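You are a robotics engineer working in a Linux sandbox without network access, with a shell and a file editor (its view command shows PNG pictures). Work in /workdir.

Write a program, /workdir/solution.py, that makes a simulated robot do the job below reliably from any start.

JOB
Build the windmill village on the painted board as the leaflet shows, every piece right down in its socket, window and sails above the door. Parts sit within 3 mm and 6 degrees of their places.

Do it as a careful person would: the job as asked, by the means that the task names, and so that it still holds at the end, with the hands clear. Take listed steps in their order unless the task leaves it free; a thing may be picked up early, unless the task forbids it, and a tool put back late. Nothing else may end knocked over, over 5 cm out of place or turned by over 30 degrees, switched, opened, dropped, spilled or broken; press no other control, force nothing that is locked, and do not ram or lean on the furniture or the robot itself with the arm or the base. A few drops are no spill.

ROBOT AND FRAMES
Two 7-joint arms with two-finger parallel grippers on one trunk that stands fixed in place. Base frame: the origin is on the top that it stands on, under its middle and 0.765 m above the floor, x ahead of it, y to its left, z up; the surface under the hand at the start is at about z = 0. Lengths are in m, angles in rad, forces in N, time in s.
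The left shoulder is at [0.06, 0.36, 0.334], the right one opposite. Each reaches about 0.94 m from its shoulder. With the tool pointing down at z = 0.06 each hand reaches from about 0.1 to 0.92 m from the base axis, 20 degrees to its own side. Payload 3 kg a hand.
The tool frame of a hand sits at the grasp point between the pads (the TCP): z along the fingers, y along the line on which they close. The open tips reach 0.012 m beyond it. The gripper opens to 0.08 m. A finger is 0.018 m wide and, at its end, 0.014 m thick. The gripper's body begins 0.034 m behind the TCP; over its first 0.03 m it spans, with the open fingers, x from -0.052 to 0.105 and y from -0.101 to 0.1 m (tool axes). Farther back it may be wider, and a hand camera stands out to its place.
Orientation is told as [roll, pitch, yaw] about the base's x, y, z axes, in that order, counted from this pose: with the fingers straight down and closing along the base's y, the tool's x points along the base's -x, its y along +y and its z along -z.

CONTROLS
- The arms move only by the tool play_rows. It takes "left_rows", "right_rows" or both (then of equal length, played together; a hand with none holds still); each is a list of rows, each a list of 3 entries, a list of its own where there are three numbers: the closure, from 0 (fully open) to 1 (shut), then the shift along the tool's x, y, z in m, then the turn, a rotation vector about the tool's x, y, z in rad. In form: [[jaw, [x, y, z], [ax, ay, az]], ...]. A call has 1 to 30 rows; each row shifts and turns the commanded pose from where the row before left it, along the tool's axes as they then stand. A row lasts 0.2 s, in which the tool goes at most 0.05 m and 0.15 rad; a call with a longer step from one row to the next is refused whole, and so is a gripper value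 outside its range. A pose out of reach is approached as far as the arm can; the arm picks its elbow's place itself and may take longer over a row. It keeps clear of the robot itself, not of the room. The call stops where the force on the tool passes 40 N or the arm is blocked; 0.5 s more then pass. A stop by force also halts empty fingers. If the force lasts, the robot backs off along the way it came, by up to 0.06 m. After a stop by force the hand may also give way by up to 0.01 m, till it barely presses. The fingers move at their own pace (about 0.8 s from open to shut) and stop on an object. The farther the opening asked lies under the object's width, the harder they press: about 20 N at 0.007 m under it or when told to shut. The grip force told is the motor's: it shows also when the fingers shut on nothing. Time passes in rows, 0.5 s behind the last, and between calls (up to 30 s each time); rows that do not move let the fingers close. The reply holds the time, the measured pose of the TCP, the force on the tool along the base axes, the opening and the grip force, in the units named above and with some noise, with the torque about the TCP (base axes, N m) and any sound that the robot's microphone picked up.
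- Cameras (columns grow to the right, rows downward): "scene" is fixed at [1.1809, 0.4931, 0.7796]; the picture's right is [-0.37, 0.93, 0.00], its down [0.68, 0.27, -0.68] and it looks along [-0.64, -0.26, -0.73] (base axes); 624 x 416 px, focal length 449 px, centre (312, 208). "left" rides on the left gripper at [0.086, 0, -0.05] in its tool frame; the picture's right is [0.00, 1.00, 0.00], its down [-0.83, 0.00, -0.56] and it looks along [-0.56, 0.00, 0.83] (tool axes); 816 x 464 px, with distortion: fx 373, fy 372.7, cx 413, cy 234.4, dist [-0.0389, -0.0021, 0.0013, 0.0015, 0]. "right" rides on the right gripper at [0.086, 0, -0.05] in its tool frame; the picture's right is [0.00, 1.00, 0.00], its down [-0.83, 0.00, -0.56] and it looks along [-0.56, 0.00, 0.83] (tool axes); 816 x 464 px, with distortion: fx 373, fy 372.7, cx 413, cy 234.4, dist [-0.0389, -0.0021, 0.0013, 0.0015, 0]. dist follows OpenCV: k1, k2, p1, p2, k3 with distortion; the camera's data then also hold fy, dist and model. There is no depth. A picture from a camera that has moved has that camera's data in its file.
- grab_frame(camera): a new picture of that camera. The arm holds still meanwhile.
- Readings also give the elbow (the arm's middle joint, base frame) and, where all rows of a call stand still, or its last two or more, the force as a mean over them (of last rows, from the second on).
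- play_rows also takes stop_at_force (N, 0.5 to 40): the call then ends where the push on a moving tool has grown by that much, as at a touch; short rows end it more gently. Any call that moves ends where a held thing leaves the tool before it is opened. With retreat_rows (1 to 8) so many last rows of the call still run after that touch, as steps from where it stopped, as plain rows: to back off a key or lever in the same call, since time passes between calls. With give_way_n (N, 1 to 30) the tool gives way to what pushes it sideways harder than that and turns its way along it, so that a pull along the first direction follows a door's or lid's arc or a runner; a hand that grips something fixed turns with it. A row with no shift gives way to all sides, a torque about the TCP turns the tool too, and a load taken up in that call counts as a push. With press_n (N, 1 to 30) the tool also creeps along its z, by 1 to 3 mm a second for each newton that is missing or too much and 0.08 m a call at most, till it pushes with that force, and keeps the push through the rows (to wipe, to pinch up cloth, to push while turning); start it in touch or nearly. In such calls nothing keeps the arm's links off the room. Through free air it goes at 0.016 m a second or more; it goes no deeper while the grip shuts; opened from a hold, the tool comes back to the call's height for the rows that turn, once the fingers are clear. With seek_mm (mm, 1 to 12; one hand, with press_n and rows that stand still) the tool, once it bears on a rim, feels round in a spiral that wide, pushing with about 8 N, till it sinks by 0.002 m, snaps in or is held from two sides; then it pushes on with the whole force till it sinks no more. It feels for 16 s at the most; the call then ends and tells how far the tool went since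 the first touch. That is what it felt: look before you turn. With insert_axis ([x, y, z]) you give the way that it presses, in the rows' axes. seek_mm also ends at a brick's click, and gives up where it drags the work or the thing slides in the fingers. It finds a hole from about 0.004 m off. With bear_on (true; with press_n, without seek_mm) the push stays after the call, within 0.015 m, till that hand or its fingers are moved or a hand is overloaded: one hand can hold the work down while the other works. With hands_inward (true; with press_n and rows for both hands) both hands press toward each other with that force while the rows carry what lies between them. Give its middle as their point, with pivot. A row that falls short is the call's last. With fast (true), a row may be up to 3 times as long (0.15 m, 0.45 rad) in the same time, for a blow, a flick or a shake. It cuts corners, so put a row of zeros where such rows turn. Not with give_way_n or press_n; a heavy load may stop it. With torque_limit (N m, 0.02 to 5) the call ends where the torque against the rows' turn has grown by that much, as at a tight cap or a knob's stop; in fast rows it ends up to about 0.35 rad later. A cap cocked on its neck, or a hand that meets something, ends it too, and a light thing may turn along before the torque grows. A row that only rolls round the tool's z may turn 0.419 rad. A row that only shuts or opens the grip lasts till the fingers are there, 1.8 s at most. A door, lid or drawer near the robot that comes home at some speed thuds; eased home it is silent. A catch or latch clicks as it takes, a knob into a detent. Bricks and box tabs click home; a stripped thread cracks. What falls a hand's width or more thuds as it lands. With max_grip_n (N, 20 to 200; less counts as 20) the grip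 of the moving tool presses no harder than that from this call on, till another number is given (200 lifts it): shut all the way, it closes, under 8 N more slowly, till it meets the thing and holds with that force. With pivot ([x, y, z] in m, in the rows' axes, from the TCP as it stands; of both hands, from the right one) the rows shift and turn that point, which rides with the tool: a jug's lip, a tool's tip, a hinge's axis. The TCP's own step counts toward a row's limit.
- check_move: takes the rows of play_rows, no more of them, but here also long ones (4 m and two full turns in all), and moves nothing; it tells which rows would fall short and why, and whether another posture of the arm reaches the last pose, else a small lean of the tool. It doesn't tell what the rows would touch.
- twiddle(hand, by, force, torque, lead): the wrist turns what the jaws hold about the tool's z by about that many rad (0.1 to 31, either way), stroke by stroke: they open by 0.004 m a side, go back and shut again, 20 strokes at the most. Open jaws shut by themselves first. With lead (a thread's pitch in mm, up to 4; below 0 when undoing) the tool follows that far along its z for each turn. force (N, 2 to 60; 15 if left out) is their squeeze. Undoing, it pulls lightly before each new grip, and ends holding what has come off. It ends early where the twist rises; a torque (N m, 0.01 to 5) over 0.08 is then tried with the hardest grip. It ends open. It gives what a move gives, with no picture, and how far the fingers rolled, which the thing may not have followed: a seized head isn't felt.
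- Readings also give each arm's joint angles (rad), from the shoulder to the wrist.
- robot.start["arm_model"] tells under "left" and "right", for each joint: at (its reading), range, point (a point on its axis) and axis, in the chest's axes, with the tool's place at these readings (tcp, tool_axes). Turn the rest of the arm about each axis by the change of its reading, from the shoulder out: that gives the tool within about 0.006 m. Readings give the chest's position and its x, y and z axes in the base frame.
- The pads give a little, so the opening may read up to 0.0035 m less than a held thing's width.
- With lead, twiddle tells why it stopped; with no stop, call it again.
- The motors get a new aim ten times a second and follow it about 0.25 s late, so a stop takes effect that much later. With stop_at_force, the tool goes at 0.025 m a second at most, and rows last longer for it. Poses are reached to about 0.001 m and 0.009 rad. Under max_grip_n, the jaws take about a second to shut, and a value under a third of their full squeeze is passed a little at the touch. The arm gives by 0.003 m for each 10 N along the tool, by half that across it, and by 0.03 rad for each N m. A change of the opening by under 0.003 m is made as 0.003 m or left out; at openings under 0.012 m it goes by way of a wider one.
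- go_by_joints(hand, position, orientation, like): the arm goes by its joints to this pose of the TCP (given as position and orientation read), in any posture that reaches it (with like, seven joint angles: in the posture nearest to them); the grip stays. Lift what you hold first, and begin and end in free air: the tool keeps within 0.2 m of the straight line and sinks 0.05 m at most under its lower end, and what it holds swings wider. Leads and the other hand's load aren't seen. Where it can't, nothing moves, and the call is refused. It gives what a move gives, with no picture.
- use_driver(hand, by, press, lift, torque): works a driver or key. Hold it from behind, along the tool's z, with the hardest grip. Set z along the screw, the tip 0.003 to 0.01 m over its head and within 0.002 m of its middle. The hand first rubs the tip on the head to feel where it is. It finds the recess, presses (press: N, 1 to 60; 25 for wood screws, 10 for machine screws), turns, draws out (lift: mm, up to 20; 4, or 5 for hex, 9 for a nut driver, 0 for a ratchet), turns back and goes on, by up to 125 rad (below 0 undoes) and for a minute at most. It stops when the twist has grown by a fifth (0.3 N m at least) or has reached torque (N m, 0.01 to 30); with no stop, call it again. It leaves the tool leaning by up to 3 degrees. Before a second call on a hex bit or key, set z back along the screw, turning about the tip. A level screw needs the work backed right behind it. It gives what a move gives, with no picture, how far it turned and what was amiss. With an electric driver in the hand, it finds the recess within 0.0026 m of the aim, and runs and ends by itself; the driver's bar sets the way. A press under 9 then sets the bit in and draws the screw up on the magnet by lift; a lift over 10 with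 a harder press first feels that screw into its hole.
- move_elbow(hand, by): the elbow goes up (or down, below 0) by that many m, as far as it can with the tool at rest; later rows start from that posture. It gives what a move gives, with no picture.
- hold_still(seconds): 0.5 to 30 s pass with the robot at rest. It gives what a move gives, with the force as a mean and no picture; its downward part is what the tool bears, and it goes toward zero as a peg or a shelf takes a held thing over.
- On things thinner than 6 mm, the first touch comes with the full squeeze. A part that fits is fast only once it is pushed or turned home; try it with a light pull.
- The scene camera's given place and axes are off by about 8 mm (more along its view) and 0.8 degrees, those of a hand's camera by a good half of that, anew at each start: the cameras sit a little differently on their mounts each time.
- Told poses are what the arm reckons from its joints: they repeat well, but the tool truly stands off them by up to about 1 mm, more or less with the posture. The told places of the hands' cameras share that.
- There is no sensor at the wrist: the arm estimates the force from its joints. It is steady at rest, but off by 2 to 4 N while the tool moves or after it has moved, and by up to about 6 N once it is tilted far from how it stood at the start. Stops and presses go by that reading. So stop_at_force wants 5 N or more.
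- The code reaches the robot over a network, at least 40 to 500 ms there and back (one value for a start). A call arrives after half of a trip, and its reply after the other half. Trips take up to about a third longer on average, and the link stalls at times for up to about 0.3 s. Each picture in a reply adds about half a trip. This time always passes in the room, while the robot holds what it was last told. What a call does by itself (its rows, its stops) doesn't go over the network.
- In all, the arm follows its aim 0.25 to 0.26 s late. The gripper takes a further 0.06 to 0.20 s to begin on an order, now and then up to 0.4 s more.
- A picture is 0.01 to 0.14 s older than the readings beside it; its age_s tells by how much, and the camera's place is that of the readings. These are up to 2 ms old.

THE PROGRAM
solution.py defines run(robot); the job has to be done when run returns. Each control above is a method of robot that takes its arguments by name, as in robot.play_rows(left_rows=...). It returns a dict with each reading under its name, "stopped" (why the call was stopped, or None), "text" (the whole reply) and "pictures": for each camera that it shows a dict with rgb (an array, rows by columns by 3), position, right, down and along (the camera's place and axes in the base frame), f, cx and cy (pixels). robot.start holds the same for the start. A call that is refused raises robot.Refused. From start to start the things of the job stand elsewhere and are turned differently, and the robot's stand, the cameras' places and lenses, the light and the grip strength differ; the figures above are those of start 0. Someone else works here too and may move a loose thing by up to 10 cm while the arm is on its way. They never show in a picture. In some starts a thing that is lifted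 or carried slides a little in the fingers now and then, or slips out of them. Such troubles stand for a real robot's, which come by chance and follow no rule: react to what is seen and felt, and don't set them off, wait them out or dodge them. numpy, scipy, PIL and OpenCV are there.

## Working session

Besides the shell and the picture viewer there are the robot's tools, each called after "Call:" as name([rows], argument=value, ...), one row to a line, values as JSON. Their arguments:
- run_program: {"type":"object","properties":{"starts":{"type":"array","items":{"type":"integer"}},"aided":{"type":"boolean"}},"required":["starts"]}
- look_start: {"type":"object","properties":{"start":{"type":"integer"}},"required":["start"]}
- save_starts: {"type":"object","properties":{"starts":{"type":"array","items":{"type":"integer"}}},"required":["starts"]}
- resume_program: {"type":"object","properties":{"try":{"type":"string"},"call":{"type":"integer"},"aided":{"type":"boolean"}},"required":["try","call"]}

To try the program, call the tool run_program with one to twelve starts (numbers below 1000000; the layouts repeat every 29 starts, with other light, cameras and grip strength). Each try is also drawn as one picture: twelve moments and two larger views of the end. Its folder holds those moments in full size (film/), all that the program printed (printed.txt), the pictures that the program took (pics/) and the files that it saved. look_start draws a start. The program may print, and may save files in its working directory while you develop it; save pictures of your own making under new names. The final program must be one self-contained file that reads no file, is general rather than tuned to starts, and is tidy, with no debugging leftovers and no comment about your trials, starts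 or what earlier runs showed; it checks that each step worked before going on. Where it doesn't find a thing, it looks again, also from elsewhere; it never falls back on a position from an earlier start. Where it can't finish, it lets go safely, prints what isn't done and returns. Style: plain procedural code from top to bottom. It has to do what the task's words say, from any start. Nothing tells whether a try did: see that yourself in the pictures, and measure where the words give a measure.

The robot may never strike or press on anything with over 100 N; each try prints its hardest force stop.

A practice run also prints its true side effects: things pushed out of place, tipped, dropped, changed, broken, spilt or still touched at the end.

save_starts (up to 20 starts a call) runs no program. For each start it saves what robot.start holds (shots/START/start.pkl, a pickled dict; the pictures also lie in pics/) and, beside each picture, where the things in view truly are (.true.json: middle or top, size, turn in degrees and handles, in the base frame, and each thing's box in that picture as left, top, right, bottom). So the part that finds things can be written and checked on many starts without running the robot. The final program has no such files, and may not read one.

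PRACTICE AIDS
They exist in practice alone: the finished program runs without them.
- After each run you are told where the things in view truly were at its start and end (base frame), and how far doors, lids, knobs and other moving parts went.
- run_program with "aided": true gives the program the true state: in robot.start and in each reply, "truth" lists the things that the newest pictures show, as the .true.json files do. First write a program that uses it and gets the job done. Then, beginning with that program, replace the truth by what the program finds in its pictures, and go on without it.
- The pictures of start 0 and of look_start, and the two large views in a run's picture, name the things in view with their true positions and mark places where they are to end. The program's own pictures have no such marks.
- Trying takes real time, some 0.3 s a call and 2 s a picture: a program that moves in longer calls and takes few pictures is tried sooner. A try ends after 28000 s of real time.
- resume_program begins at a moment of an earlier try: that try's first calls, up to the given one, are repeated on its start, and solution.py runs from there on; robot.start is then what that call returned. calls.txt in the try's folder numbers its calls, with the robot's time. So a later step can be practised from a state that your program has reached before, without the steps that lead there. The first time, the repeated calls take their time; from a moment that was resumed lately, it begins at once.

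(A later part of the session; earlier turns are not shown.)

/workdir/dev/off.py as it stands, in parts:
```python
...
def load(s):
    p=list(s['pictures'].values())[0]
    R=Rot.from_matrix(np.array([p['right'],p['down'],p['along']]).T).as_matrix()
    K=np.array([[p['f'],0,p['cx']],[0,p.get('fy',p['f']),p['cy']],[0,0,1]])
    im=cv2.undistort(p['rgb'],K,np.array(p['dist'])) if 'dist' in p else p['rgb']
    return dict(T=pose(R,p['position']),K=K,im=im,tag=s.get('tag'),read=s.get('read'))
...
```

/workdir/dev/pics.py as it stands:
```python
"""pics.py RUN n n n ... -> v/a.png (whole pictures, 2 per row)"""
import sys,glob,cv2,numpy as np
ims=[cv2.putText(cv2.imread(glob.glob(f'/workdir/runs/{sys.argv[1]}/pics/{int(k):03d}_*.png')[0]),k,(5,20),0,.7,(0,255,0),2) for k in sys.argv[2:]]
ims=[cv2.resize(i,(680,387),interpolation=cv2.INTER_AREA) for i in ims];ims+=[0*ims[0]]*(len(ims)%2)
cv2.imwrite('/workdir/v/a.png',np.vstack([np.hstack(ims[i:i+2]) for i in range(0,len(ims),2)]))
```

```bash
cd /workdir; cat src/j_plan.py src/c_pieces.py
```

```text
# ---------------------------------------------------------------- choosing a grip

PLAY = 13 * MM
LEAST_PLAY = 5 * MM


def openings(tools, widths, play=PLAY):
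    """How far to open the jaws round a piece: wider where they close on a slope."""
    return np.minimum(OPEN, widths + play + 0.07 * abs(tools[..., 2, 1]))


def roomy_opening(room, tool, width):
    """The opening with as much play as the things beside the fingers allow."""
    choices = openings(tool, width, np.linspace(PLAY, LEAST_PLAY, 8))
    clear = above(room["fine"], 1, carry(tool, both_fingers(FINGER_FINE, choices))).min(1) > 0
    return choices[clear.argmax() if clear.any() else -1]


def lowest_over(heights, layer, tools, points, jaws=None):
    """For each tool pose, the least height over a map's layer of its points, or of a finger's at these openings."""
    lowest = np.zeros(len(tools))
    for first in range(0, len(tools), 200):
        some = slice(first, first + 200)
        local = points if jaws is None else both_fingers(points, jaws[some])
        lowest[some] = above(heights, layer, carry(tools[some], local)).min(1)
    return lowest


def clears_piece(shape, up, chosen):
    """Those of the chosen grasps that the open hand can take and leave along a direction in the piece."""
    lying = turned_up(up)
    heights = relief(carry(lying, np.vstack([shape["points"], shape["corners"]])), MM, (1, 4), floor=-1)
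    chosen = chosen[shape["grasps"][chosen, :3, 2] @ up < -0.2]
    for points in (HAND_COARSE, HAND_FINE):
        chosen = chosen[lowest_over(heights, 1, lying @ shape["grasps"][chosen], points) > 2.5 * MM]
    tools = lying @ shape["grasps"][chosen]
    jaws = openings(tools, shape["widths"][chosen]) - 4 * MM
    return chosen[lowest_over(heights, 0, tools, FINGER_FINE, jaws) > 0.7 * MM]


def crowding(job, hand, room, tools, widths):
    """A cost for how near the hand comes to other things at these poses; infinite where it would touch."""
    costs = np.zeros(len(tools))
    narrow, wide = openings(tools, widths, LEAST_PLAY), openings(tools, widths)
    closest = (1, 3) if job["tight"] else (2, 5)
    tests = [(FINGER_COARSE, narrow, 0, 1.2, np.inf), (HAND_COARSE, None, *closest, np.inf),
             (FINGER_FINE, widths, 0, 1, np.inf), (FINGER_FINE, narrow, 0, 1.2, np.inf),
             (HAND_FINE, None, *closest, np.inf), (FINGER_FINE, narrow, 1, 1.2, 10), (FINGER_FINE, wide, 1, 1.2, 1),
             (FINGER_COARSE, wide, 2, 3, 0.7), (HAND_COARSE, None, 3, 12, 1)]
    tests += [(HAND_DENSE, None, 1, 3, np.inf), (HAND_DENSE, None, 1, 6, 3), (HAND_FINE, None, 2, 3, 3)] * job["tight"]
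    for points, jaws, layer, margin, cost in tests:
        free = np.flatnonzero(np.isfinite(costs))
        lowest = lowest_over(room["fine"], layer, tools[free], points, None if jaws is None else jaws[free])
        costs[free[lowest < margin * MM]] += cost
    free = np.flatnonzero(np.isfinite(costs))
    gaps = gap_to_robot(job, hand, carry(tools[free], HAND_COARSE[::6])).min(1, initial=1)
    costs[free] += np.where(gaps > 0.015, np.clip(2 - gaps / 0.025, 0, 2), np.inf)
    return costs


def awkwardness(hand, tools):
    """The strain of the easiest posture for each tool pose; infinite out of reach."""
    costs = np.full(len(tools), np.inf)
    index, joints = postures(hand, tools, 60)
    np.minimum.at(costs, index, strain(joints))
    return costs


def stance_costs(job, hand, room, tools, widths):
    """How crowded, tilted and strained the hand is at each pose, and how like one that has failed."""
    if len(tools) > 600:
        halves = zip(np.array_split(tools, 2), np.array_split(widths, 2))
        return np.concatenate([stance_costs(job, hand, room, *half) for half in halves])
    costs = crowding(job, hand, room, tools, widths) + 2 * np.arccos(np.clip(-tools[:, 2, 2], -1, 1)) ** 2
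    for failed in job["failed"]:
        unlike = (abs(tools - failed)[:, :3] / (0.3, 0.3, 0.3, 0.02)).max((1, 2))
        costs += 3 * (unlike < 1) + 8 * (unlike < 0.3)
    costs[costs > (np.inf if job["tight"] else 20)] = np.inf
    free = np.isfinite(costs)
    costs[free] += awkwardness(hand, tools[free])
    return costs


def hover_posture(job, hand, tool, way, room, carried):
    """A posture in free air from which the tool gets to its pose against that way, or None."""
    there = best_posture(job, hand, tool[None], [0], room, gap=0.012)
    backed = np.array([shift(way * min(d, 0.05) + Z * max(0, d - 0.05)) @ tool for d in np.arange(0.03, 0.26, 0.01)])
    if there is None or above(room["fine"], 1, carry(backed[:3], HAND_COARSE)).min() < 3 * MM:
        return None
    hover = backed[in_free_air(shift(-5 * MM * Z) @ backed, room, carried)][:1]
    found = best_posture(job, hand, hover, [0], room, there[1], gap=0.012)
    if found is None or abs(found[1] - there[1]).max() > 0.9:
        return None
    if reach_to(nearer_hand(tool[:3, 3]), tool[:3, 3]) < 0.3:
        if any("no clear posture" in verdict_on(job, hand, target) for target in (tool, hover[0])):
            return None
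    return found[1]


def middle_of(job, name):
    return carry(job["poses"][name], job["kit"][name]["middle"])


def seat_of(job, name):
    """Where a piece belongs: over what it stands on as that is, and turned as the board is."""
    shape = job["kit"][name]
    if shape["on"] is None:
        return job["board"] @ shape["seat"]
    seat = job["poses"][shape["on"]] @ shape["seat"]
    return pose(job["board"][:3, :3], seat[:3, 3]) if shape["mark"] else seat


def rider_on(job, name):
    """The piece that sits in this one's socket, or None."""
    for other, T in job["poses"].items():
        if job["kit"][other]["on"] == name and norm((T - seat_of(job, other))[:3, 3]) < 0.015:
            return other
    return None


def axis_out(job, name):
    """The direction in which a piece lifts off: along its axis where it may stand in a hole."""
    T, seat = job["poses"][name], seat_of(job, name)
    if norm(T[:3, 3] - seat[:3, 3]) < 0.015 and T[:3, 2] @ seat[:3, 2] > 0.95:
        return seat[:3, 2]
    return T[:3, 2] if np.cos(12 * DEG) < T[2, 2] < np.cos(3 * DEG) else Z


def way_out(job, name, tool):
    """The hand's way out with a piece; next to a pedestal it slants away, in the plane of the pads."""
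    middle, across = middle_of(job, name), tool[:3, 1]
    outward = (middle - SHOULDER[nearer_hand(middle)]) * (1, 1, 0)
    if norm(outward) > 0.155:
        return axis_out(job, name)
    return unit(Z + 0.7 * (outward - across * (across @ outward)) / norm(outward))


def pick_costs(job, hand, name, slack=0):
    """The cost of each grasp on a piece as it lies, with the scanned heights round it taken as lower by a slack."""
    shape, T = job["kit"][name], job["poses"][name]
    costs = np.full(len(shape["grasps"]), np.inf)
    chosen = clears_piece(shape, axis_out(job, name) @ T[:3, :3], np.arange(len(costs)))
    room = surroundings(dict(job, clutter=job["clutter"] - slack * Z), name)
    costs[chosen] = stance_costs(job, hand, room, T @ shape["grasps"][chosen], shape["widths"][chosen])
    return costs + shape["costs"]


def pick_posture(job, hand, name, grasp, room):
    shape = job["kit"][name]
    tool = job["poses"][name] @ shape["grasps"][grasp]
    open_hand = hand_points(openings(tool, shape["widths"][grasp]))
    return hover_posture(job, hand, tool, way_out(job, name, tool), room, open_hand)


def spins_of(shape):
    return np.array([turn(Z * 2 * np.pi * k / shape["alike"]) for k in range(shape["alike"])])


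def leans_in(job, name, socket):
    """Whether a top-heavy piece stands right down in that socket, if not upright."""
    off = inv(seat_of(job, socket)) @ job["poses"][name]
    right_down = norm(off[:2, 3]) < 3 * MM and abs(off[2, 3]) < 2 * MM
    return job["kit"][name]["tippy"] and right_down and job["poses"][name][2, 2] > 0.97


def plan_seating(job, hand, name, socket, at_pick):
    """A grasp that serves both where the piece lies and in a socket, with the piece's spin there; or None."""
    shape, seat = job["kit"][name], seat_of(job, socket)
    room, whole = surroundings(job, name), surroundings(job)
    chosen = clears_piece(shape, Z, np.flatnonzero(np.isfinite(at_pick) & (shape["costs"] < SHAKY)))
    spins, leaning = spins_of(shape), leans_in(job, name, socket)
    if leaning:
        spins = spins[[norm(seat @ spins - job["poses"][name], axis=(1, 2)).argmin()]]
    spin, grasp = (grid.ravel() for grid in np.meshgrid(np.arange(len(spins)), chosen))
    spun = spins[spin] @ shape["grasps"][grasp]
    rounded = (spun + 1e-7).round(4).reshape(-1, 16) + 0
    _, first, same = np.unique(rounded, axis=0, return_index=True, return_inverse=True)
    at_seat = stance_costs(job, hand, room, seat @ spun[first], shape["widths"][grasp[first]])
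    if shape["mark"]:
        at_seat += 1.5 * (1 + spun[first, 1, 0])
    costs = at_pick[grasp] + at_seat[same]
    for _ in range(80):
        if not np.isfinite(costs).any():
            break
        k = costs.argmin()
        load = hand_points(shape["widths"][grasp[k]], shape, inv(shape["grasps"][grasp[k]]))
        joints = pick_posture(job, hand, name, grasp[k], whole)
        if joints is None:
            at_pick[grasp[k]] = costs[grasp == grasp[k]] = np.inf
        elif hover_posture(job, hand, seat @ spun[k], seat[:3, 2], room, load) is None:
            costs[same == same[k]] = np.inf
        else:
            return {"grasp": grasp[k], "joints": joints, "socket": socket, "spin": spins[spin[k]], "leaning": leaning}
    return None


def builder(job):
    """The hand nearer to the board."""
    return nearer_hand(job["board"][:3, 3])


def builder_alone(job):
    """The job as it stands once the other arm has folded up."""
    return dict(job, reading={**job["reading"], HANDS[builder(job) == "left"] + "_joint angles": FOLDED})


def builder_reaches(job, spot, room):
    tools = np.array([shift(spot + 0.03 * Z) @ turn(Z * a * DEG) @ pose(FINGERS_DOWN) for a in range(0, 360, 45)])
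    return best_posture(builder_alone(job), builder(job), tools, np.zeros(len(tools)), room, gap=0.035) is not None


def free_spots(job, hand, room, radius):
    """Places on the bare table with that much room round them, but for low rims; the handiest first."""
    spots = carry(job["board"], box(np.arange(-0.5, 0.5, 0.01), np.arange(-0.4, 0.3, 0.01), (0,))) * (1, 1, 0)
    tops, corner, cell = room["fine"]["layers"][0].max(2), room["fine"]["corner"], room["fine"]["cell"]
    things = (corner + np.argwhere(tops > height) * cell for height in (6 * MM, 0.02, 0.06))
    ground, space, elbow_room = (cKDTree(points).query(spots[:, :2], [12])[0][:, 0] for points in things)
    seen = np.vstack([job["clutter"], carry(job["board"], BOARD_POINTS)])[:, :2]
    ways = lathe([(1, 0)], 24)[:, :2]
    inside = (np.percentile(seen @ ways.T, 99.5, axis=0) - spots[:, :2] @ ways.T).min(1)
    costs = (norm(spots - job["board"][:3, 3], axis=1) - 3 * np.minimum(ground, 0.11) - 2 * np.minimum(inside, 0.12)
             - 3 * np.minimum(elbow_room, 0.18) + 0.1 * (ground < radius))
    for side in (hand, builder(job)):
        reach = norm(spots[:, :2] - SHOULDER[side][:2], axis=1)
        costs += 2 * np.maximum(0, abs(reach - 0.5) - 0.13) + 10 * np.maximum(0, reach - 0.81)
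    kept = []
    for k in np.argsort(costs):
        roomy = ground[k] > min(radius, 0.05) and space[k] > radius and inside[k] > 0.06
        if roomy and all(norm(spots[k] - other) > 0.065 for other in kept):
            kept.append(spots[k])
    usable = (spot for spot in kept if hand == builder(job) or builder_reaches(job, spot, room))
    return list(itertools.islice(usable, 8))


def ways_to_lay(shape, grasps, at_pick):
    """Poses on the table that the hand can give a piece: (grasps, poses, costs), cheap where it ends upright."""
    leans = np.array([pose(FINGERS_DOWN) @ turn(Y * a * DEG) for a in np.arange(-75, 76, 7.5)])
    lean, grasp = (grid.ravel() for grid in np.meshgrid(np.arange(len(leans)), np.flatnonzero(np.isfinite(at_pick))))
    laid = leans[lean] @ inv(grasps[grasp])
    lowest = (laid[:, 2, :3] @ shape["hull"].T).min(1) + laid[:, 2, 3]
    laid[:, :3, 3] -= np.c_[carry(laid, shape["middle"][None])[:, 0, :2], lowest]
    under_hand = np.minimum(carry(leans, HAND_FINE)[..., 2].min(1) - 8 * MM,
                            carry(leans, FINGER_FINE)[..., 2].min(1) - 3 * MM)
    up = UPS.query(laid[:, 2, :3])[1]
    rest = shape["rest"][up]
    tipping = np.arccos(np.clip((laid[:, 2, :3] * UPS.data[rest]).sum(1), -1, 1))
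    costs = (at_pick[grasp] + 2 * np.arccos(-leans[lean, 2, 2]) ** 2 + 12 * np.arccos(UPS.data[rest, 2])
             + 5 * tipping + 150 * (shape["heights"][up] - shape["heights"][rest]))
    return grasp, laid, np.where(under_hand[lean] < lowest, np.inf, costs)


def resting_plans(job, hand, name, grasps, widths, at_pick):
    """Yields ways to lay the piece on a free spot with one of these grasps, the most nearly upright first."""
    shape, joints = job["kit"][name], None
    room, whole = surroundings(job, name), surroundings(job)
    spots = free_spots(job, hand, room, shape["radius"] + 5 * MM)
    if not spots or not np.isfinite(at_pick).any():
        return
    grasp, laid, costs = ways_to_lay(shape, grasps, at_pick)
    places = np.array([shift(spot) @ turn(Z * a * DEG) for spot in spots for a in range(0, 360, 30)])
    for _ in range(150):
        k = costs.argmin()
        if np.isinf(costs[k]):
            break
        costs[k] = np.inf
        if not job["held"]:
            if not len(clears_piece(dict(shape, grasps=grasps), laid[k, 2, :3], grasp[k:k + 1])):
                continue
            joints = pick_posture(job, hand, name, grasp[k], whole)
            if joints is None:
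                costs[grasp == grasp[k]] = np.inf
                continue
        poses, held = places @ laid[k], grasps[grasp[k]]
        there = stance_costs(job, hand, room, poses @ held, np.full(len(poses), widths[grasp[k]]))
        there += np.arange(len(poses)) // 12 * 0.2 + job["chance"].random(len(poses))
        there += 5 * (lowest_over(room["fine"], 1, poses, shape["hull"]) < -4 * MM)
        load = hand_points(widths[grasp[k]], shape, inv(held))
        for n in np.argsort(there)[:20]:
            if np.isfinite(there[n]) and hover_posture(job, hand, poses[n] @ held, Z, room, load) is not None:
                yield {"grasp": grasp[k], "joints": joints, "socket": None, "pose": poses[n], "leaning": False}


def plan_to_socket(job, hand, name, at_pick):
    """A plan that takes a piece to its seat, or a lying tree to a free hole where it can be gripped anew; or None."""
    spare = [tree for tree in TREES if name in TREES and tree != name and tree not in job["seated"]]
    for socket in [name] + spare * int(job["poses"][name][2, 2] < 0.9):
        plan = plan_seating(job, hand, name, socket, at_pick)
        if plan:
            return plan
    return None


def leads_on(job, name, T):
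    """Whether a piece that is laid down at this pose could be taken to a socket from there."""
    later = dict(builder_alone(job), poses={**job["poses"], name: settled(job["kit"][name], T)})
    return plan_to_socket(later, builder(job), name, pick_costs(later, builder(job), name)) is not None


def plan_move(job, hand, name, seating=True):
    """The next move for a piece: into a socket, else to where it can be gripped anew; or None.

    The margins round the hand are cut down only where nothing else leads on."""
    shape, aside = job["kit"][name], None
    for slack in (0, 2.5 * MM, 5 * MM):
        for trial in (job, dict(job, tight=True)):
            at_pick = pick_costs(trial, hand, name, slack)
            plan = seating and name not in job["unmarked"] and plan_to_socket(trial, hand, name, at_pick)
            if plan:
                return plan
            rests = resting_plans(trial, hand, name, shape["grips"], shape["widths"], at_pick)
            for plan in itertools.islice(rests, 40):
                if leads_on(trial, name, plan["pose"]):
                    return plan
                aside = aside or plan
        if aside:
            break
    return aside


SHAKY = 6  # from this cost on, a pinch serves only to lay a piece elsewhere


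def round_pinches(*rings):
    """Pinches (points, closing direction, width, cost) all round a piece, from (heights, width, cost)."""
    return [(np.outer(z, Z), turns(2, a * DEG) @ X, width, cost) for z, width, cost in rings for a in range(0, 180, 15)]


def flat_pinches(*pinches):
    """These pinches, and as a last resort the same with the jaws askew, which turn the piece as they close."""
    askew = [(middle, across, width / np.cos(skew) + 20 * np.tan(skew), cost + SHAKY * skew / 0.26, twist)
             for middle, across, width, cost in pinches for skew in (0.26, 0.52)
             for twist in carry(inv(turned_up(across)), lathe([(skew, 0)], 4))]
    return list(pinches) + [pinch for pinch in askew if pinch[2] < 70]


LEANS = np.array([turn(X * 90 * DEG) @ turn(Y * a * DEG) @ shift(Z * reach * MM)
                  for a in np.arange(0, 360, 7.5) for reach in (4, 0, -3, -6, -8.5)])
LEAN_COSTS = np.resize((0.1, 0, 0.1, 0.4, 1), len(LEANS))


def grasps_of(nips, across, width, cost, twist=np.zeros(3)):
    """The ways to pinch these points: the tool's poses in the piece, open and shut, their widths and their costs."""
    stack, extras = np.vstack([inv(turned_up(side * across)) @ LEANS for side in (1, -1)]), np.tile(LEAN_COSTS, 2)
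    nips = np.atleast_2d(nips) * MM
    at = shift(nips.mean(0))
    on_pads = (carry(inv(at @ stack), nips)[..., 2] < 10.3 * MM).all(1)
    stack = stack[on_pads]
    return at @ turn(twist) @ stack, at @ stack, np.full(len(stack), width * MM), cost + extras[on_pads]


def closes_cleanly(shape, grasps, widths):
    """Whether the closing fingers stay off all of a piece but what they are to pinch."""
    corner = shape["corners"].min(0) - 3 * MM
    size = ((shape["corners"].max(0) - corner) / MM).astype(int) + 4
    cells = corner + (np.indices(size).reshape(3, -1).T + 0.5) * MM
    taken = np.isfinite(shape["tree"].query(cells, distance_upper_bound=1.3 * MM)[0]).reshape(size)
    clean = []
    for k in range(0, len(grasps), 500):
        points = carry(grasps[k:k + 500], both_fingers(FINGER_FINE, widths[k:k + 500] + 6 * MM))
        at = np.clip(((points - corner) / MM).astype(int), 0, size - 1)
        clean.append(~taken[at[..., 0], at[..., 1], at[..., 2]].any(1))
    return np.concatenate(clean)


UPS = cKDTree(np.vstack([sphere(3000), np.eye(3), -np.eye(3)]))


def tumbling(solids, hull):
    """For each direction that may point up in a piece, its centre's height and the direction it tips over to."""
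    bulk = np.array([ConvexHull(body["corners"]).volume for body in solids])
    centre = bulk @ np.array([body["corners"].mean(0) for body in solids]) / bulk.sum()
    heights = ((centre - hull) @ UPS.data.T).max(0)
    near = UPS.query(UPS.data, 19)[1]
    lower = near[np.arange(UPS.n), (heights[near] + 0.1 * MM * (np.arange(19) > 0)).argmin(1)]
    for _ in range(8):
        lower = lower[lower]
    return heights, lower


def comes_to_rest(shape, up):
    return UPS.data[shape["rest"][UPS.query(up)[1]]]


def settled(shape, T):
    """The pose that a piece falls into when it is let go on level ground."""
    middle = carry(T, shape["middle"])
    fallen = shift(middle) @ turned_up(T[:3, :3] @ comes_to_rest(shape, T[2, :3])) @ shift(-middle) @ T
    return shift(Z * (carry(T, shape["hull"])[:, 2].min() - carry(fallen, shape["hull"])[:, 2].min())) @ fallen


def piece(solids, mouth, alike, pinches, on=None, depth=8.7, mark=None):
    """A piece with what it stands on, its socket's mouth and depth, and in how many turns it looks alike."""
    shape = shape_of(solids)
    mouth = mouth if np.ndim(mouth) == 2 else shift(np.array(mouth) * MM)
    shape.update(on=on, seat=mouth @ shift(-Z * depth * MM), depth=depth * MM, alike=alike, mark=mark,
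                 hull=shape["corners"][ConvexHull(shape["corners"]).vertices])
    shape["ragged"] = any(body["colour"] in (COLOURS["cypress"], COLOURS["olive"]) for body in solids)
    grasps, grips, widths, costs = (np.concatenate(column) for column in zip(*(grasps_of(*pinch) for pinch in pinches)))
    clean = closes_cleanly(shape, grasps, widths)
    shape.update(grasps=grasps[clean], grips=grips[clean], widths=widths[clean], costs=costs[clean])
    shape["askew"] = abs(shape["grasps"] - shape["grips"]).max((1, 2)) > 0.01
    shape["heights"], shape["rest"] = tumbling(solids, shape["hull"])
    shape["tippy"] = np.ptp(shape["hull"][shape["hull"][:, 2] < 0.1 * MM, 1]) < 8 * MM
    return shape


TREES = ("tall cypress", "short cypress", "olive tree")


def build_kit():
    """The pieces in the leaflet's order."""
    return {
        "tower foot": piece(tower_foot(), (-45, 40, 0), 1, round_pinches((47, 55, 0), (14, 58, 2)), mark="blue"),
        "tower top": piece(tower_top(), (0, 0, 60), 1, round_pinches((39, 53, 0), (16, 54, 2)),
                           "tower foot", 8, "blue"),
        "mill roof": piece(mill_roof(), (0, 0, 50), 1, round_pinches((13.5, 57, 0)), "tower top", 8, "wood"),
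        "tall cypress": piece(cypress(125), (22, 68, 0), ROUND,
                              round_pinches((35, 26, 1), (52, 26, 0), (72, 25, 0.2), (92, 21, 0.5),
                                            (4, 8, SHAKY), (106, 19, SHAKY + 2))),
        "short cypress": piece(cypress(85), (-103, 66, 0), ROUND,
                               round_pinches((28, 26, 1), (40, 26, 0), (50, 25, 0.1), ((55, 65), 23, 1.5),
                                             (4, 8, SHAKY), (68, 22, SHAKY + 2))),
        "olive tree": piece(olive_tree(), (95, 50, 0), ROUND, round_pinches((51, 49, 0), (9, 8, 1))),
        "sail cross": piece(sail_cross(), AXLE_MOUTH, 4, [((0, 0, 41), across, 16, 0) for across in (X, Y)]
                            + round_pinches((41, 16, 4), (9, 7, 3)), "mill roof", 23),
        "stone well": piece(stone_well(), (-83, -48, 0), ROUND, round_pinches((28, 34, 0), (8, 32, 2))),
        "well roof": piece(well_roof(), (-83, -48, 0), 2,
                           flat_pinches(((0, 0, 59), Y, 31, 1.5), ((0, -8, 60), X, 58, 1.5), ((0, 8, 60), X, 58, 1.5))
                           + [((0, 0, 62), X, 58, 0), ((-25, 0, 28), X, 6, 4), ((25, 0, 28), X, 6, 4)]),
        "stone bridge": piece(stone_bridge(), (58, -45, 0), 2,
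                              flat_pinches(((0, 0, 25), Y, 24, 0), *(((x, 0, 20), Y, 24, 1.5) for x in (-19, 19)))
                              + [((0, 0, z), X, 60, 3) for z in (11, 19)]
                              + [((0, y, 25), Z, 12.5, 5) for y in (-6, 6)]),
        "donkey": piece(clay_donkey(), (-11, -50, 0), 1,
                        flat_pinches(((-2.8, 0, 37), Y, 23, 0), ((-15, 0, 7), Y, 19.4, 1.5), ((5, 0, 7), Y, 19.4, 1.5))
                        + [((0, 0, 6), X, 46, 1), ((20, 0, 47), Y, 8, 4)]
                        + [(((-19, 0, 34), (29, 0, z)), X, 49, 2) for z in (42, 46)])}
```

```bash
cd /workdir; ls runs/051_start5817/pics | grep png | sort -n | awk -F_ '$1>975 && $1<1030' | tr '\n' ' '; python3 - <<'E'
import glob,json
for f in sorted(glob.glob('/workdir/runs/051_start5817/pics/*.json'),key=lambda f:int(f.split('/')[-1].split('_')[0])):
    n=int(f.split('/')[-1].split('_')[0])
    if 955<n<1020:
        d=json.load(open(f)); print(f.split('/')[-1],d['position'],d['along'],d['right'])
E
```

```text
978_left.png 982_left.png 989_left.png 997_left.png 1000_left.png 1005_left.png 1009_left.png 1015_left.png 1021_left.png 1024_left.png 957_left.json [0.318, 0.3608, 0.0621] [-0.7114, -0.1917, -0.6761] [0.2607, -0.9655, -0.0006]
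960_left.json [0.3181, 0.3608, 0.0621] [-0.7117, -0.1916, -0.6759] [0.2606, -0.9655, -0.0007]
968_left.json [0.516, 0.4773, 0.0897] [0.3148, -0.587, -0.7459] [0.8727, 0.4879, -0.0156]
975_left.json [0.5021, 0.481, 0.1292] [0.3151, -0.5593, -0.7668] [0.8685, 0.4956, -0.0045]
978_left.json [0.655, 0.3903, 0.1296] [-0.6401, 0.0074, -0.7683] [-0.0079, -1.0, -0.0031]
982_left.json [0.5004, 0.3021, 0.1285] [0.3217, 0.551, -0.77] [-0.8628, 0.5056, 0.0012]
989_left.json [0.5379, 0.383, 0.1557] [-0.1601, -0.0921, -0.9828] [-0.4909, 0.8712, -0.0017]
997_left.json [0.5375, 0.3831, 0.116] [-0.16, -0.0933, -0.9827] [-0.4981, 0.8671, -0.0012]
1000_left.json [0.5375, 0.3831, 0.1159] [-0.1601, -0.0933, -0.9826] [-0.4981, 0.8671, -0.0011]
1005_left.json [0.495, 0.3279, 0.0392] [0.0078, -0.9833, -0.182] [0.9999, 0.0053, 0.0137]
1009_left.json [0.4955, 0.3272, 0.0188] [0.009, -0.9894, -0.145] [0.9997, 0.0057, 0.0227]
1015_left.json [0.4965, 0.3276, 0.0196] [0.009, -0.9895, -0.1447] [0.9997, 0.0058, 0.0229]
```

```bash
cd /workdir; python3 - <<'E'
import glob,json
calls=[l.split() for l in open('/workdir/runs/051_start5817/calls.txt')]
grabs=[c for c in calls if c[3]=='grab_frame']
fs=sorted(glob.glob('/workdir/runs/051_start5817/pics/*.json'),key=lambda f:int(f.split('/')[-1].split('_')[0]))[3:]
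print(len(fs),len(grabs))
for f,g in zip(fs,grabs):
    if 965<int(g[0])<1025:
        d=json.load(open(f)); print(g[0],g[1],f.split('/')[-1],d['position'],d['along'],d['right'])
E
```

```text
532 532
971 1179.6 1030_left.json [0.4439, 0.3128, 0.1446] [0.3135, -0.5614, -0.7659] [0.347, 0.8184, -0.458]
976 1187.5 1035_left.json [0.4324, 0.1121, 0.1142] [0.4152, 0.7041, -0.5761] [-0.8138, 0.0044, -0.5812]
981 1195.2 1041_left.json [0.6078, 0.286, 0.1143] [-0.7049, -0.4081, -0.5801] [-0.0022, -0.8167, 0.5772]
986 1201.6 1046_left.json [0.5243, 0.401, 0.1386] [-0.6409, 0.0012, -0.7676] [-0.0034, -1.0, 0.0013]
989 1206.7 1049_left.json [0.3628, 0.4931, 0.1392] [0.3176, -0.5582, -0.7665] [0.3457, 0.8209, -0.4546]
994 1214.7 1054_left.json [0.4079, 0.4158, 0.1598] [-0.0944, 0.0836, -0.992] [0.6926, 0.7213, -0.0051]
999 1219.6 1059_left.json [0.4076, 0.4159, 0.1204] [-0.0948, 0.084, -0.992] [0.6924, 0.7215, -0.0051]
1002 1222.4 1062_left.json [0.4085, 0.4148, 0.1208] [-0.0971, 0.0919, -0.991] [0.693, 0.721, -0.001]
1009 1233.1 1069_left.json [0.5801, 0.4225, 0.3019] [-0.0065, 0.001, -1.0] [0.8673, 0.4978, -0.0052]
1012 1235.2 1072_left.json [0.6102, 0.4399, 0.3021] [-0.0064, 0.001, -1.0] [0.8673, 0.4977, -0.005]
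1015 1237.3 1075_left.json [0.5979, 0.392, 0.302] [-0.0064, 0.0012, -1.0] [0.8673, 0.4977, -0.0049]
1018 1239.6 1078_left.json [0.5494, 0.4048, 0.3021] [-0.0065, 0.0011, -1.0] [0.8671, 0.4981, -0.005]
1021 1241.9 1081_left.json [0.5624, 0.4525, 0.3022] [-0.0063, 0.001, -1.0] [0.8673, 0.4978, -0.0049]
1024 1247.1 1084_left.json [0.4885, 0.4733, 0.302] [-0.0087, -0.0013, -1.0] [0.5023, 0.8647, -0.0054]
```

```bash
cd /workdir; python3 dev/pics.py 051_start5817 1046 1049 1054 1059 1062 1069
```

```text
(no output)
```

View /workdir/v/a.png

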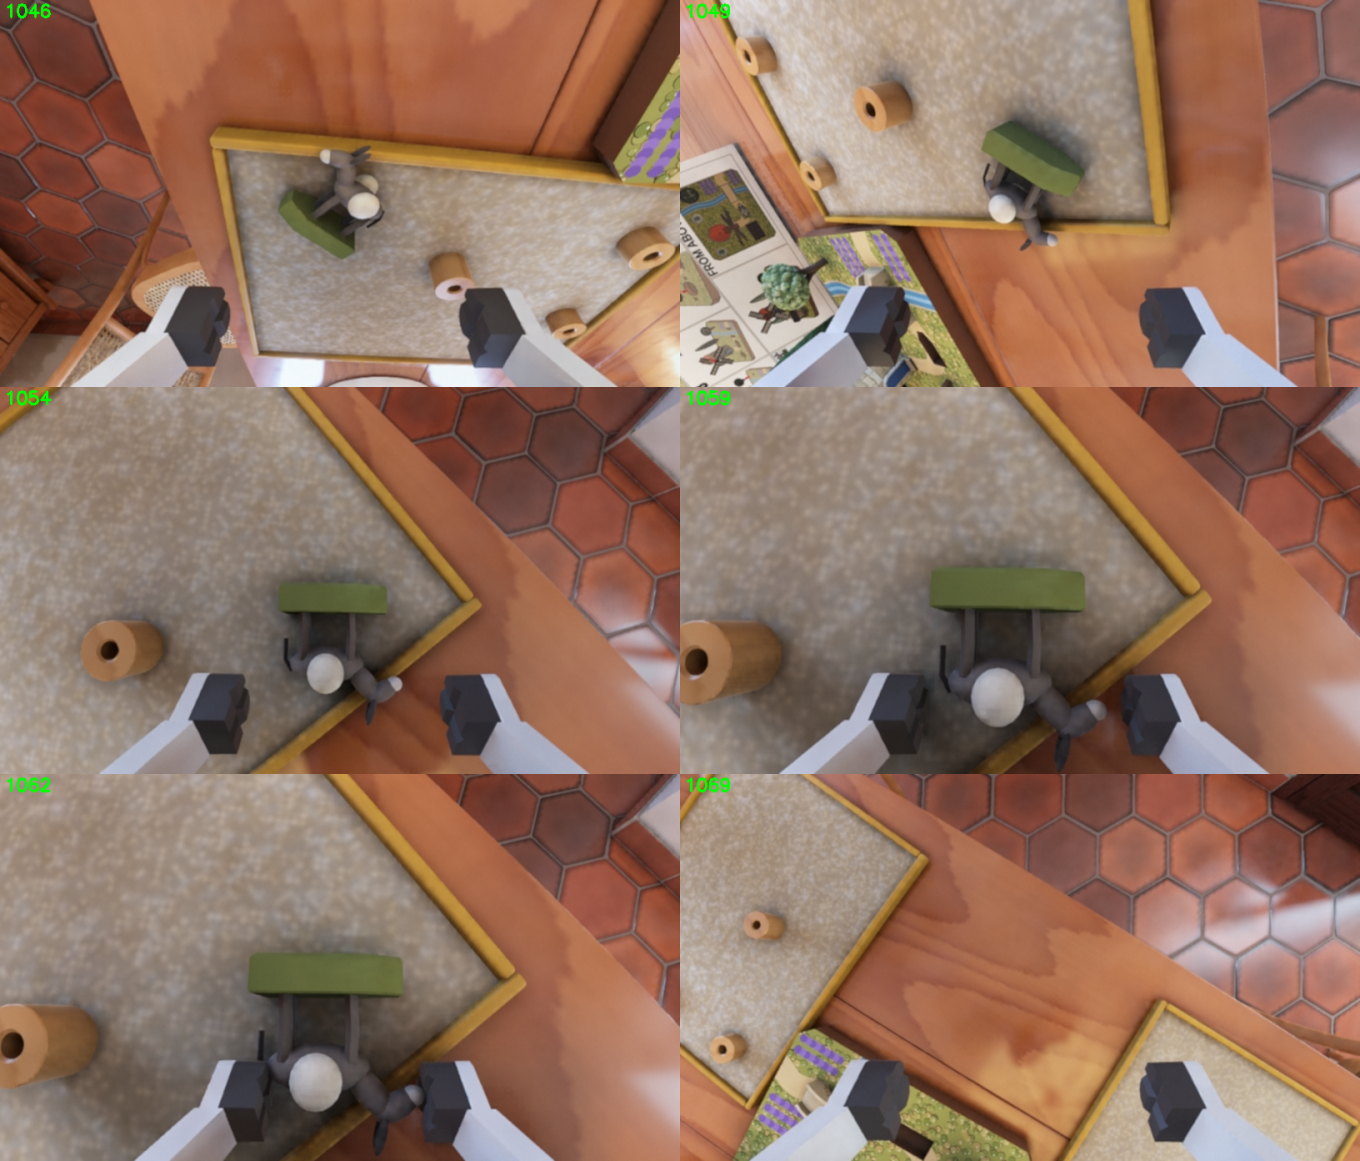

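```bash
cd /workdir; cat > solution.py <<'E'
def run(robot):
    print(robot.start["text"][:1500])
    robot.grab_frame(camera="scene")
    robot.grab_frame(camera="left")
E
cat src/f_move.py src/e_room.py
```

```text
# ---------------------------------------------------------------- moving the arms and taking pictures

def tool_pose(job, hand):
    axes = Rotation.from_euler("xyz", job["reading"][hand + "_orientation"]).as_matrix() @ FINGERS_DOWN
    return pose(axes, job["reading"][hand + "_position"])


def rows_between(start, end, opening, step):
    """Rows that lead from one pose straight to another."""
    twist, way = turn_of(inv(start) @ end), end[:3, 3] - start[:3, 3]
    count = max(1, int(np.ceil(max(norm(way) / step, norm(twist) / 0.1))))
    return [[float(1 - opening / OPEN), ((start @ turn(twist * k / count))[:3, :3].T @ way / count).tolist(),
             (twist / count).tolist()] for k in range(count)]


def glide(job, hand, target, step=0.02, **options):
    """Moves the tool in a straight line; False if it was stopped or fell short."""
    rows = rows_between(job["aim"][hand], target, job["opening"][hand], step)
    for first in range(0, len(rows), 30):
        job["reading"] = job["robot"].play_rows(**{hand + "_rows": rows[first:first + 30]}, **options)
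        if job["reading"]["stopped"]:
            break
    got = tool_pose(job, hand)
    arrived = not job["reading"]["stopped"] and norm(got[:3, 3] - target[:3, 3]) < 5 * MM
    way = unit(target[:3, 3] - job["aim"][hand][:3, 3])
    on_line = shift(way * (way @ (got[:3, 3] - target[:3, 3]))) @ target
    astray = norm(on_line[:3, 3] - got[:3, 3]) > 3 * MM or norm(turn_of(inv(got) @ target)) > 0.03
    job["aim"][hand] = target if arrived else got if astray else on_line
    return arrived


def verdict_on(job, hand, target):
    """What the robot says of a straight move to a pose, without making it."""
    change = inv(job["aim"][hand]) @ target
    row = [1 - job["opening"][hand] / OPEN, change[:3, 3].tolist(), turn_of(change).tolist()]
    return job["robot"].check_move(**{hand + "_rows": [row]})["text"]


def settle(job, hand, target):
    """Brings the tool to a pose, then takes out most of what the joints' friction has left of the way."""
    arrived = glide(job, hand, target, 0.01)
    for _ in range(3):
        miss = target[:3, 3] - tool_pose(job, hand)[:3, 3]
        beyond = shift(0.6 * miss) @ job["aim"][hand]
        if not arrived or norm(miss) < 0.45 * MM or norm((beyond - tool_pose(job, hand))[:3, 3]) > 3.5 * MM:
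            break
        arrived = glide(job, hand, beyond)
    return arrived


def set_jaws(job, hand, opening):
    """Drives the jaws to an opening and gives the width at which they stop."""
    job["opening"][hand] = float(np.clip(opening, 0, OPEN))
    rows = rows_between(np.eye(4), np.eye(4), job["opening"][hand], 1) * 2
    job["reading"] = job["robot"].play_rows(**{hand + "_rows": rows})
    return job["reading"][hand + "_width"]


def holding(job):
    held = job["held"]
    return job["reading"][held["hand"] + "_width"] > max(1.5 * MM, held["width"] - 12 * MM)


def go_to(job, hand, joints):
    """One move by the joints; False if it was stopped."""
    T = tool_at(hand, joints)
    angles = Rotation.from_matrix(T[:3, :3] @ FINGERS_DOWN).as_euler("xyz")
    job["reading"] = job["robot"].go_by_joints(hand=hand, position=T[:3, 3].tolist(), orientation=angles.tolist(),
                                               like=joints.tolist())
    job["aim"][hand] = tool_pose(job, hand) if job["reading"]["stopped"] else T
    return not job["reading"]["stopped"]


def swing(job, hand, goal, splits=3):
    """Moves by the joints; in parts, where the tool would stray from a straight line or the robot finds no way.

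    An arm that meets something goes back, and keeps away from that posture from then on."""
    start = joints_of(job, hand)
    track = tool_at(hand, np.linspace(start, goal, 15))[:, :3, 3]
    bulge = norm(track - np.linspace(track[0], track[-1], 15), axis=1).max()
    sag = min(track[0, 2], track[-1, 2]) - track[:, 2].min()
    if not splits or (bulge < 0.1 and sag < 0.02 and abs(goal - start).max() < 2.2):
        with suppress(job["robot"].Refused):
            if go_to(job, hand, goal):
                return True
            if not job["held"] or holding(job):
                job["bumps"].append(arm_balls(hand, link_frames(hand, joints_of(job, hand))))
                with suppress(job["robot"].Refused):
                    go_to(job, hand, start)
            return False
    return splits > 0 and swing(job, hand, (start + goal) / 2, splits - 1) and swing(job, hand, goal, splits - 1)


def rise_clear(job, hand, room):
    """Lifts the tool straight up until it and its load are in free air."""
    rises = np.arange(0, 0.3, 0.01)
    tools = np.array([shift(rise * Z) @ job["aim"][hand] for rise in rises])
    first = in_free_air(tools, room, carried_points(job, hand)).argmax()
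    if first:
        glide(job, hand, shift(0.01 * Z) @ tools[first])


def travel(job, hand, goal, room):
    """Takes the arm through free air to a posture; False if it finds no way or loses what it holds."""
    rise_clear(job, hand, room)
    for attempt in range(3):
        stops = route(job, hand, goal, room, attempt > 0)
        if stops is None:
            return False
        if all(swing(job, hand, joints) for joints in stops):
            return True
        if job["held"] and not holding(job):
            break
    return False


def park(job, hand):
    """Folds an arm up over its pedestal, turned away from the work where there is room."""
    room = surroundings(job)
    for away in (1.0, 0.6, 0.3, 0.0, -0.4, -0.7, -1.0):
        joints = np.r_[-away, FOLDED[1:]]
        clear = arm_gap(job, hand, joints[None], room, HAND_COARSE)[0] > 0.015
        roomy = above(room["coarse"], 2, carry(tool_at(hand, joints), HAND_COARSE)).min() > 0.08
        if clear and roomy and travel(job, hand, joints, room):
            return


def take_turn(job, hand):
    """Lets this hand work, with the other one out of its way."""
    if job["working"] != hand:
        job["working"] = hand
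        park(job, HANDS[hand == "left"])


def view_of(picture, mount=np.eye(4)):
    lens = np.array([[picture["f"], 0, picture["cx"]], [0, picture.get("fy", picture["f"]), picture["cy"]], Z])
    axes = Rotation.from_matrix(np.array([picture["right"], picture["down"], picture["along"]]).T).as_matrix()
    image = cv2.undistort(np.asarray(picture["rgb"], np.uint8), lens, np.array(picture.get("dist", np.zeros(5)), float))
    return {"image": image, "lens": lens, "pose": pose(axes, picture["position"]) @ mount,
            "gain": np.ones(3, np.float32), "fingers": []}


def snap(job, hand):
    """A picture from a hand's camera, taken with the arm at rest."""
    job["reading"] = job["robot"].hold_still(seconds=0.5)
    view = view_of(job["robot"].grab_frame(camera=hand)["pictures"][hand], job["mount"].get(hand, np.eye(4)))
    view["tool"] = tool_pose(job, hand)
    view["gain"] = job["gain"].get(hand, view["gain"])
    half = shift(Y * (job["reading"][hand + "_width"] / 2 - 0.5 * MM))
    view["fingers"] = [(FINGER, view["tool"] @ turn(Z * a) @ half) for a in (0, np.pi)]
    return view


def bearing(azimuth, elevation):
    """The way that a camera looks, for a compass angle and an angle below the horizon (degrees)."""
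    return turns(2, azimuth * DEG) @ turns(1, elevation * DEG) @ X


def bearings(elevations, every=45):
    return [bearing(a, e) for e in elevations for a in range(0, 360 if e < 90 else 1, every)]


def camera_poses(target, ways, distances, rolls=range(0, 360, 30)):
    poses = []
    for way, distance, roll in itertools.product(ways, distances, rolls):
        right = unit(np.cross(Z, way + 1e-6 * X))
        poses.append(pose(np.c_[right, np.cross(way, right), way], target - distance * way) @ turn(Z * roll * DEG))
    return np.array(poses)


def bring_camera(job, hand, cameras, costs, room):
    """Takes the hand's camera to the cheapest of these poses that the arm can get to."""
    tools = cameras @ inv(job["camera"][hand] @ job["mount"].get(hand, np.eye(4)))
    points = carry(tools, carried_points(job, hand))
    usable = (above(room["coarse"], 0, points).min(1) > 0.025) & (norm(tools[:, :3, 3] - SHOULDER[hand], axis=1) < 0.93)
    for _ in range(3):
        found = best_posture(job, hand, tools[usable], np.asarray(costs)[usable], room, gap=0.035)
        if found is None:
            return False
        if travel(job, hand, found[1], room):
            return True
        usable[np.flatnonzero(usable)[found[0]]] = False
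    return False


# ---------------------------------------------------------------- keeping clear of things

def crust(hulls, spacing):
    """Points on the faces and edges of convex hulls."""
    solids = [solid(hull) for hull in hulls]
    edges = [np.linspace(a, b, int(norm(b - a) / spacing) + 2) for s in solids for a, b, _, _ in s["edges"]]
    points = np.vstack([s["corners"] for s in solids] + edges + [skin_points(s, spacing)[:, :3] for s in solids])
    return points[thin_out(points, spacing)]


HAND_HULLS = [np.vstack([box((-19, 19), (-98, 98), (-34,)), box((-21, 21), (-101, 101), (-42,)),
                         box((-21, 21), (-104, 104), (-110,))]),
              box((-52, -28), (-17, 17), (-46, -86)), lathe([(34, -88), (45, -112), (45, -150)], 12),
              slab([(86, -47), (107, -66), (90, -87), (68, -68)], (-18, 18)),
              slab([(20, -86), (20, -100), (80, -80), (76, -68)], (-7, 7)), box((-28, 28), (-96, 96), (-112, -150))]
FINGER_HULLS = [box((-9, 9), (0, 14.5), (12, -9)),
                np.vstack([box((-9, 9), (2, 15), (-9,)), box((-10.5, 10.5), (6, 27), (-24, -34))])]
HAND_DENSE, HAND_FINE, HAND_COARSE = (crust(HAND_HULLS, spacing * MM) for spacing in (3, 8, 15))
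FINGER_FINE, FINGER_COARSE = crust(FINGER_HULLS, 4 * MM), crust(FINGER_HULLS, 12 * MM)
FINGER = joined([solid(hull) for hull in FINGER_HULLS])
HEADROOM = 0.79  # a lamp hangs over the table
POST_BALLS = np.array([(0, 0, 0.03, 0.06), (-0.02, 0, 0.1, 0.09)]
                      + [(0, 0, z, 0.045) for z in np.arange(0.2, 0.9, 0.06)])


def both_fingers(points, opening):
    """One finger's points as both fingers', for one opening or for an array of them."""
    moved = points + np.multiply.outer(opening / 2, Y)[..., None, :]
    return np.concatenate([moved, moved * (1, -1, 1)], -2)


def relief(points, cell, spreads, floor=0.0, hanging=np.zeros((0, 3))):
    """A height map of points, with the top and underside of hanging ones, in layers widened by so many cells."""
    both = np.vstack([points, hanging])[:, :2]
    corner = both.min(0) - (max(spreads) + 2) * cell
    size = ((both.max(0) - corner) / cell).astype(int) + max(spreads) + 3
    heights = np.full((*size, 3), (floor, -9, -9), np.float32)
    for k, some in enumerate((points, hanging, hanging * (1, 1, -1))):
        cells = ((some[:, :2] - corner) / cell).astype(int)
        np.maximum.at(heights[..., k], tuple(cells.T), some[:, 2].astype(np.float32))
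    discs = [(np.hypot(*np.mgrid[-n:n + 1, -n:n + 1]) < n + 0.5).astype(np.uint8) for n in spreads]
    return {"corner": corner, "cell": cell, "layers": [cv2.dilate(heights, disc) for disc in discs]}


def above(heights, layer, points):
    """How high points lie over a layer of a height map, or how far under what hangs there."""
    grid = heights["layers"][layer]
    i, j = (np.clip(((points[..., k] - heights["corner"][k]) / heights["cell"]).astype(int), 0, grid.shape[k] - 1)
            for k in (0, 1))
    z, there = points[..., 2], grid.reshape(-1, 3).take(i * grid.shape[1] + j, axis=0)
    return np.minimum(z - there[..., 0], np.maximum(z - there[..., 1], -there[..., 2] - z))


def surroundings(job, without=None):
    """Height maps of all that is on the table, but for one piece. Where no scan has reached, the tallest may stand."""
    points = [job["clutter"], job["tall"], job["unseen"] + 0.135 * Z, carry(job["board"], BOARD_POINTS)]
    pieces = {**job["lost"], **job["poses"]}
    points += [carry(T, job["kit"][name]["points"]) for name, T in pieces.items() if name != without]
    points = np.vstack(points)
    return {"fine": relief(points, 2 * MM, (0, 1, 3, 6), hanging=job["hanging"]),
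            "coarse": relief(points, 10 * MM, (2, 5, 8), hanging=job["hanging"])}


def joints_of(job, hand):
    return np.array(job["reading"][hand + "_joint angles"])


def gap_to_balls(points, middles, radii):
    """For stacks of points and of balls, the distance from each point to the nearest ball."""
    squares = ((points ** 2).sum(-1)[..., None] + (middles ** 2).sum(-1)[..., None, :]
               - 2 * points @ np.swapaxes(middles, -1, -2))
    return (np.sqrt(np.maximum(squares, 0)) - radii).min(-1)


def gap_to_robot(job, hand, points):
    """The distance from points to the pedestals of both arms, to the post and to the other arm."""
    other = HANDS[hand == "left"]
    frames = link_frames(other, joints_of(job, other))
    on_hand = [(0, -0.07, -0.07), (0, 0.07, -0.07), (0, 0, -0.04), (0.07, 0, -0.07)]
    middles = np.vstack([arm_balls(other, frames), carry(frames[6], on_hand), POST_BALLS[:, :3]])
    gap = gap_to_balls(points, middles, np.r_[ARM_BALLS[:, 4], [0.07] * 4, POST_BALLS[:, 3]] + 0.02)
    for shoulder in SHOULDER.values():
        pedestal = np.interp(points[..., 2], (0.02, 0.07, 0.2, 0.33, 0.4), (0.078, 0.092, 0.072, 0.072, -0.1))
        gap = np.minimum(gap, norm(points[..., :2] - shoulder[:2], axis=-1) - pedestal)
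    return gap


def arm_gap(job, hand, joints, room, carried):
    """For a stack of postures, the least gap between the arm and the room, or the robot and itself."""
    frames = link_frames(hand, joints)
    balls, radii = arm_balls(hand, frames), ARM_BALLS[:, 4]
    points = carry(frames[:, 6], carried)
    gaps = [above(room["coarse"], k, balls[:, 4:]) - np.sqrt(np.maximum(0, radii[4:] ** 2 - aside ** 2))
            for k, aside in enumerate((0, 0.015, 0.045))]
    gaps += [gap_to_robot(job, hand, balls[:, 5:]) - radii[5:], gap_to_robot(job, hand, points),
             gap_to_balls(points, balls[:, :12], radii[:12]),
             gap_to_balls(balls[:, 11:], balls[:, :4], radii[:4]) - radii[11:],
             HEADROOM + 0.02 - balls[..., 2] - radii, HEADROOM + 0.02 - points[..., 2]]
    gaps += [norm(balls - bumped, axis=2).max(1, keepdims=True) - 0.06 for bumped in job["bumps"]]
    return np.hstack(gaps).min(1)


def hand_points(opening, shape=None, held=None):
    """Points that cover a hand, its fingers and a piece that it holds, in the tool's frame."""
    points = [HAND_COARSE, both_fingers(FINGER_COARSE, np.float64(opening))]
    if shape:
        points.append(carry(held, shape["points"][thin_out(shape["points"], 10 * MM)]))
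    return np.vstack(points)


def carried_points(job, hand):
    held = job["held"]
    load = (job["kit"][held["name"]], held["pose"]) if held and held["hand"] == hand else ()
    return hand_points(job["reading"][hand + "_width"], *load)


def in_free_air(tools, room, carried):
    return above(room["fine"], 3, carry(tools, carried)).min(-1) > 0.012


def best_posture(job, hand, tools, costs, room, near=None, carried=HAND_COARSE, gap=0.025):
    """The cheapest clear posture for any of the tool poses: (index of the pose, joints), or None."""
    index, joints = postures(hand, tools)
    cost = np.asarray(costs)[index] + strain(joints)
    cost += 0.2 * norm(joints - joints_of(job, hand), axis=1) if near is None else 3 * norm(joints - near, axis=1)
    order = np.argsort(cost)[:3000]
    for first in range(0, len(order), 60):
        batch = order[first:first + 60]
        clear = batch[arm_gap(job, hand, joints[batch], room, carried) > gap]
        if len(clear):
            return index[clear[0]], joints[clear[0]]
    return None


def leg_is_clear(job, hand, start, end, room, carried):
    """Whether a straight line of joints keeps its distance, or at least comes no nearer than it begins."""
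    joints = np.linspace(start, end, int(norm(end - start) / 0.03) + 3)
    for every in (8, 1):
        if not in_free_air(tool_at(hand, joints[1:-1:every]), room, carried).all():
            return False
        gaps = arm_gap(job, hand, joints[::2 * every], room, carried)
        if gaps.min() < min(0.012, gaps[0] - 0.002):
            return False
    return True


def route(job, hand, goal, room, detour):
    """Postures that lead to the goal through free air, each in a straight line of joints from the last."""
    start, carried = joints_of(job, hand), carried_points(job, hand)
    if not detour and leg_is_clear(job, hand, start, goal, room, carried):
        return [goal]
    stops = []
    for joints, rise in itertools.product((start, goal), (0.05, 0.12, 0.22)):
        T = tool_at(hand, joints)
        outward = unit((T[:3, 3] - SHOULDER[hand]) * (1, 1, 0))
        raised = np.array([shift(rise * (Z + k * outward)) @ T for k in (0, -0.5, 0.5)])
        found = best_posture(job, hand, raised, (0, 0.2, 0.2), room, joints, carried)
        if found:
            stops.append(found[1])
    for round_ in range(5):
        shares = job["chance"].random((24, 1))
        random = start + shares * (goal - start) + job["chance"].normal(0, 0.15 + 0.12 * round_, (24, 7))
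        random += job["chance"].random((24, 1)) * ((0, -0.2, 0, 2.0, 0, 1.3, 0) - random) * (0, 1, 0.5, 1, 0, 1, 0)
        random = np.clip(random, JOINT_LOW + 0.1, JOINT_HIGH - 0.1)
        tools = tool_at(hand, random)
        good = in_free_air(tools, room, carried) & (arm_gap(job, hand, random, room, carried) > 0.03)
        stops += list(random[good & (tools[:, 2, 3] < 0.65) & (tools[:, 0, 3] > 0)])
        nodes = np.array([start, goal] + stops)
        lengths = norm(nodes[:, None] - nodes, axis=2) + 0.2
        queue = [(lengths[0, k] + lengths[k, 1], [0, k]) for k in range(2, len(nodes))]
        reached = {0}
        while queue:
            queue.sort(reverse=True)
            estimate, path = queue.pop()
            last = path[-1]
            if last in reached or not leg_is_clear(job, hand, nodes[path[-2]], nodes[last], room, carried):
                continue
            if last == 1:
                return list(nodes[path[1:]])
            reached.add(last)
            queue += [(estimate - lengths[last, 1] + lengths[last, k] + lengths[k, 1], path + [k])
                      for k in range(len(nodes)) if k not in reached]
    return None
```

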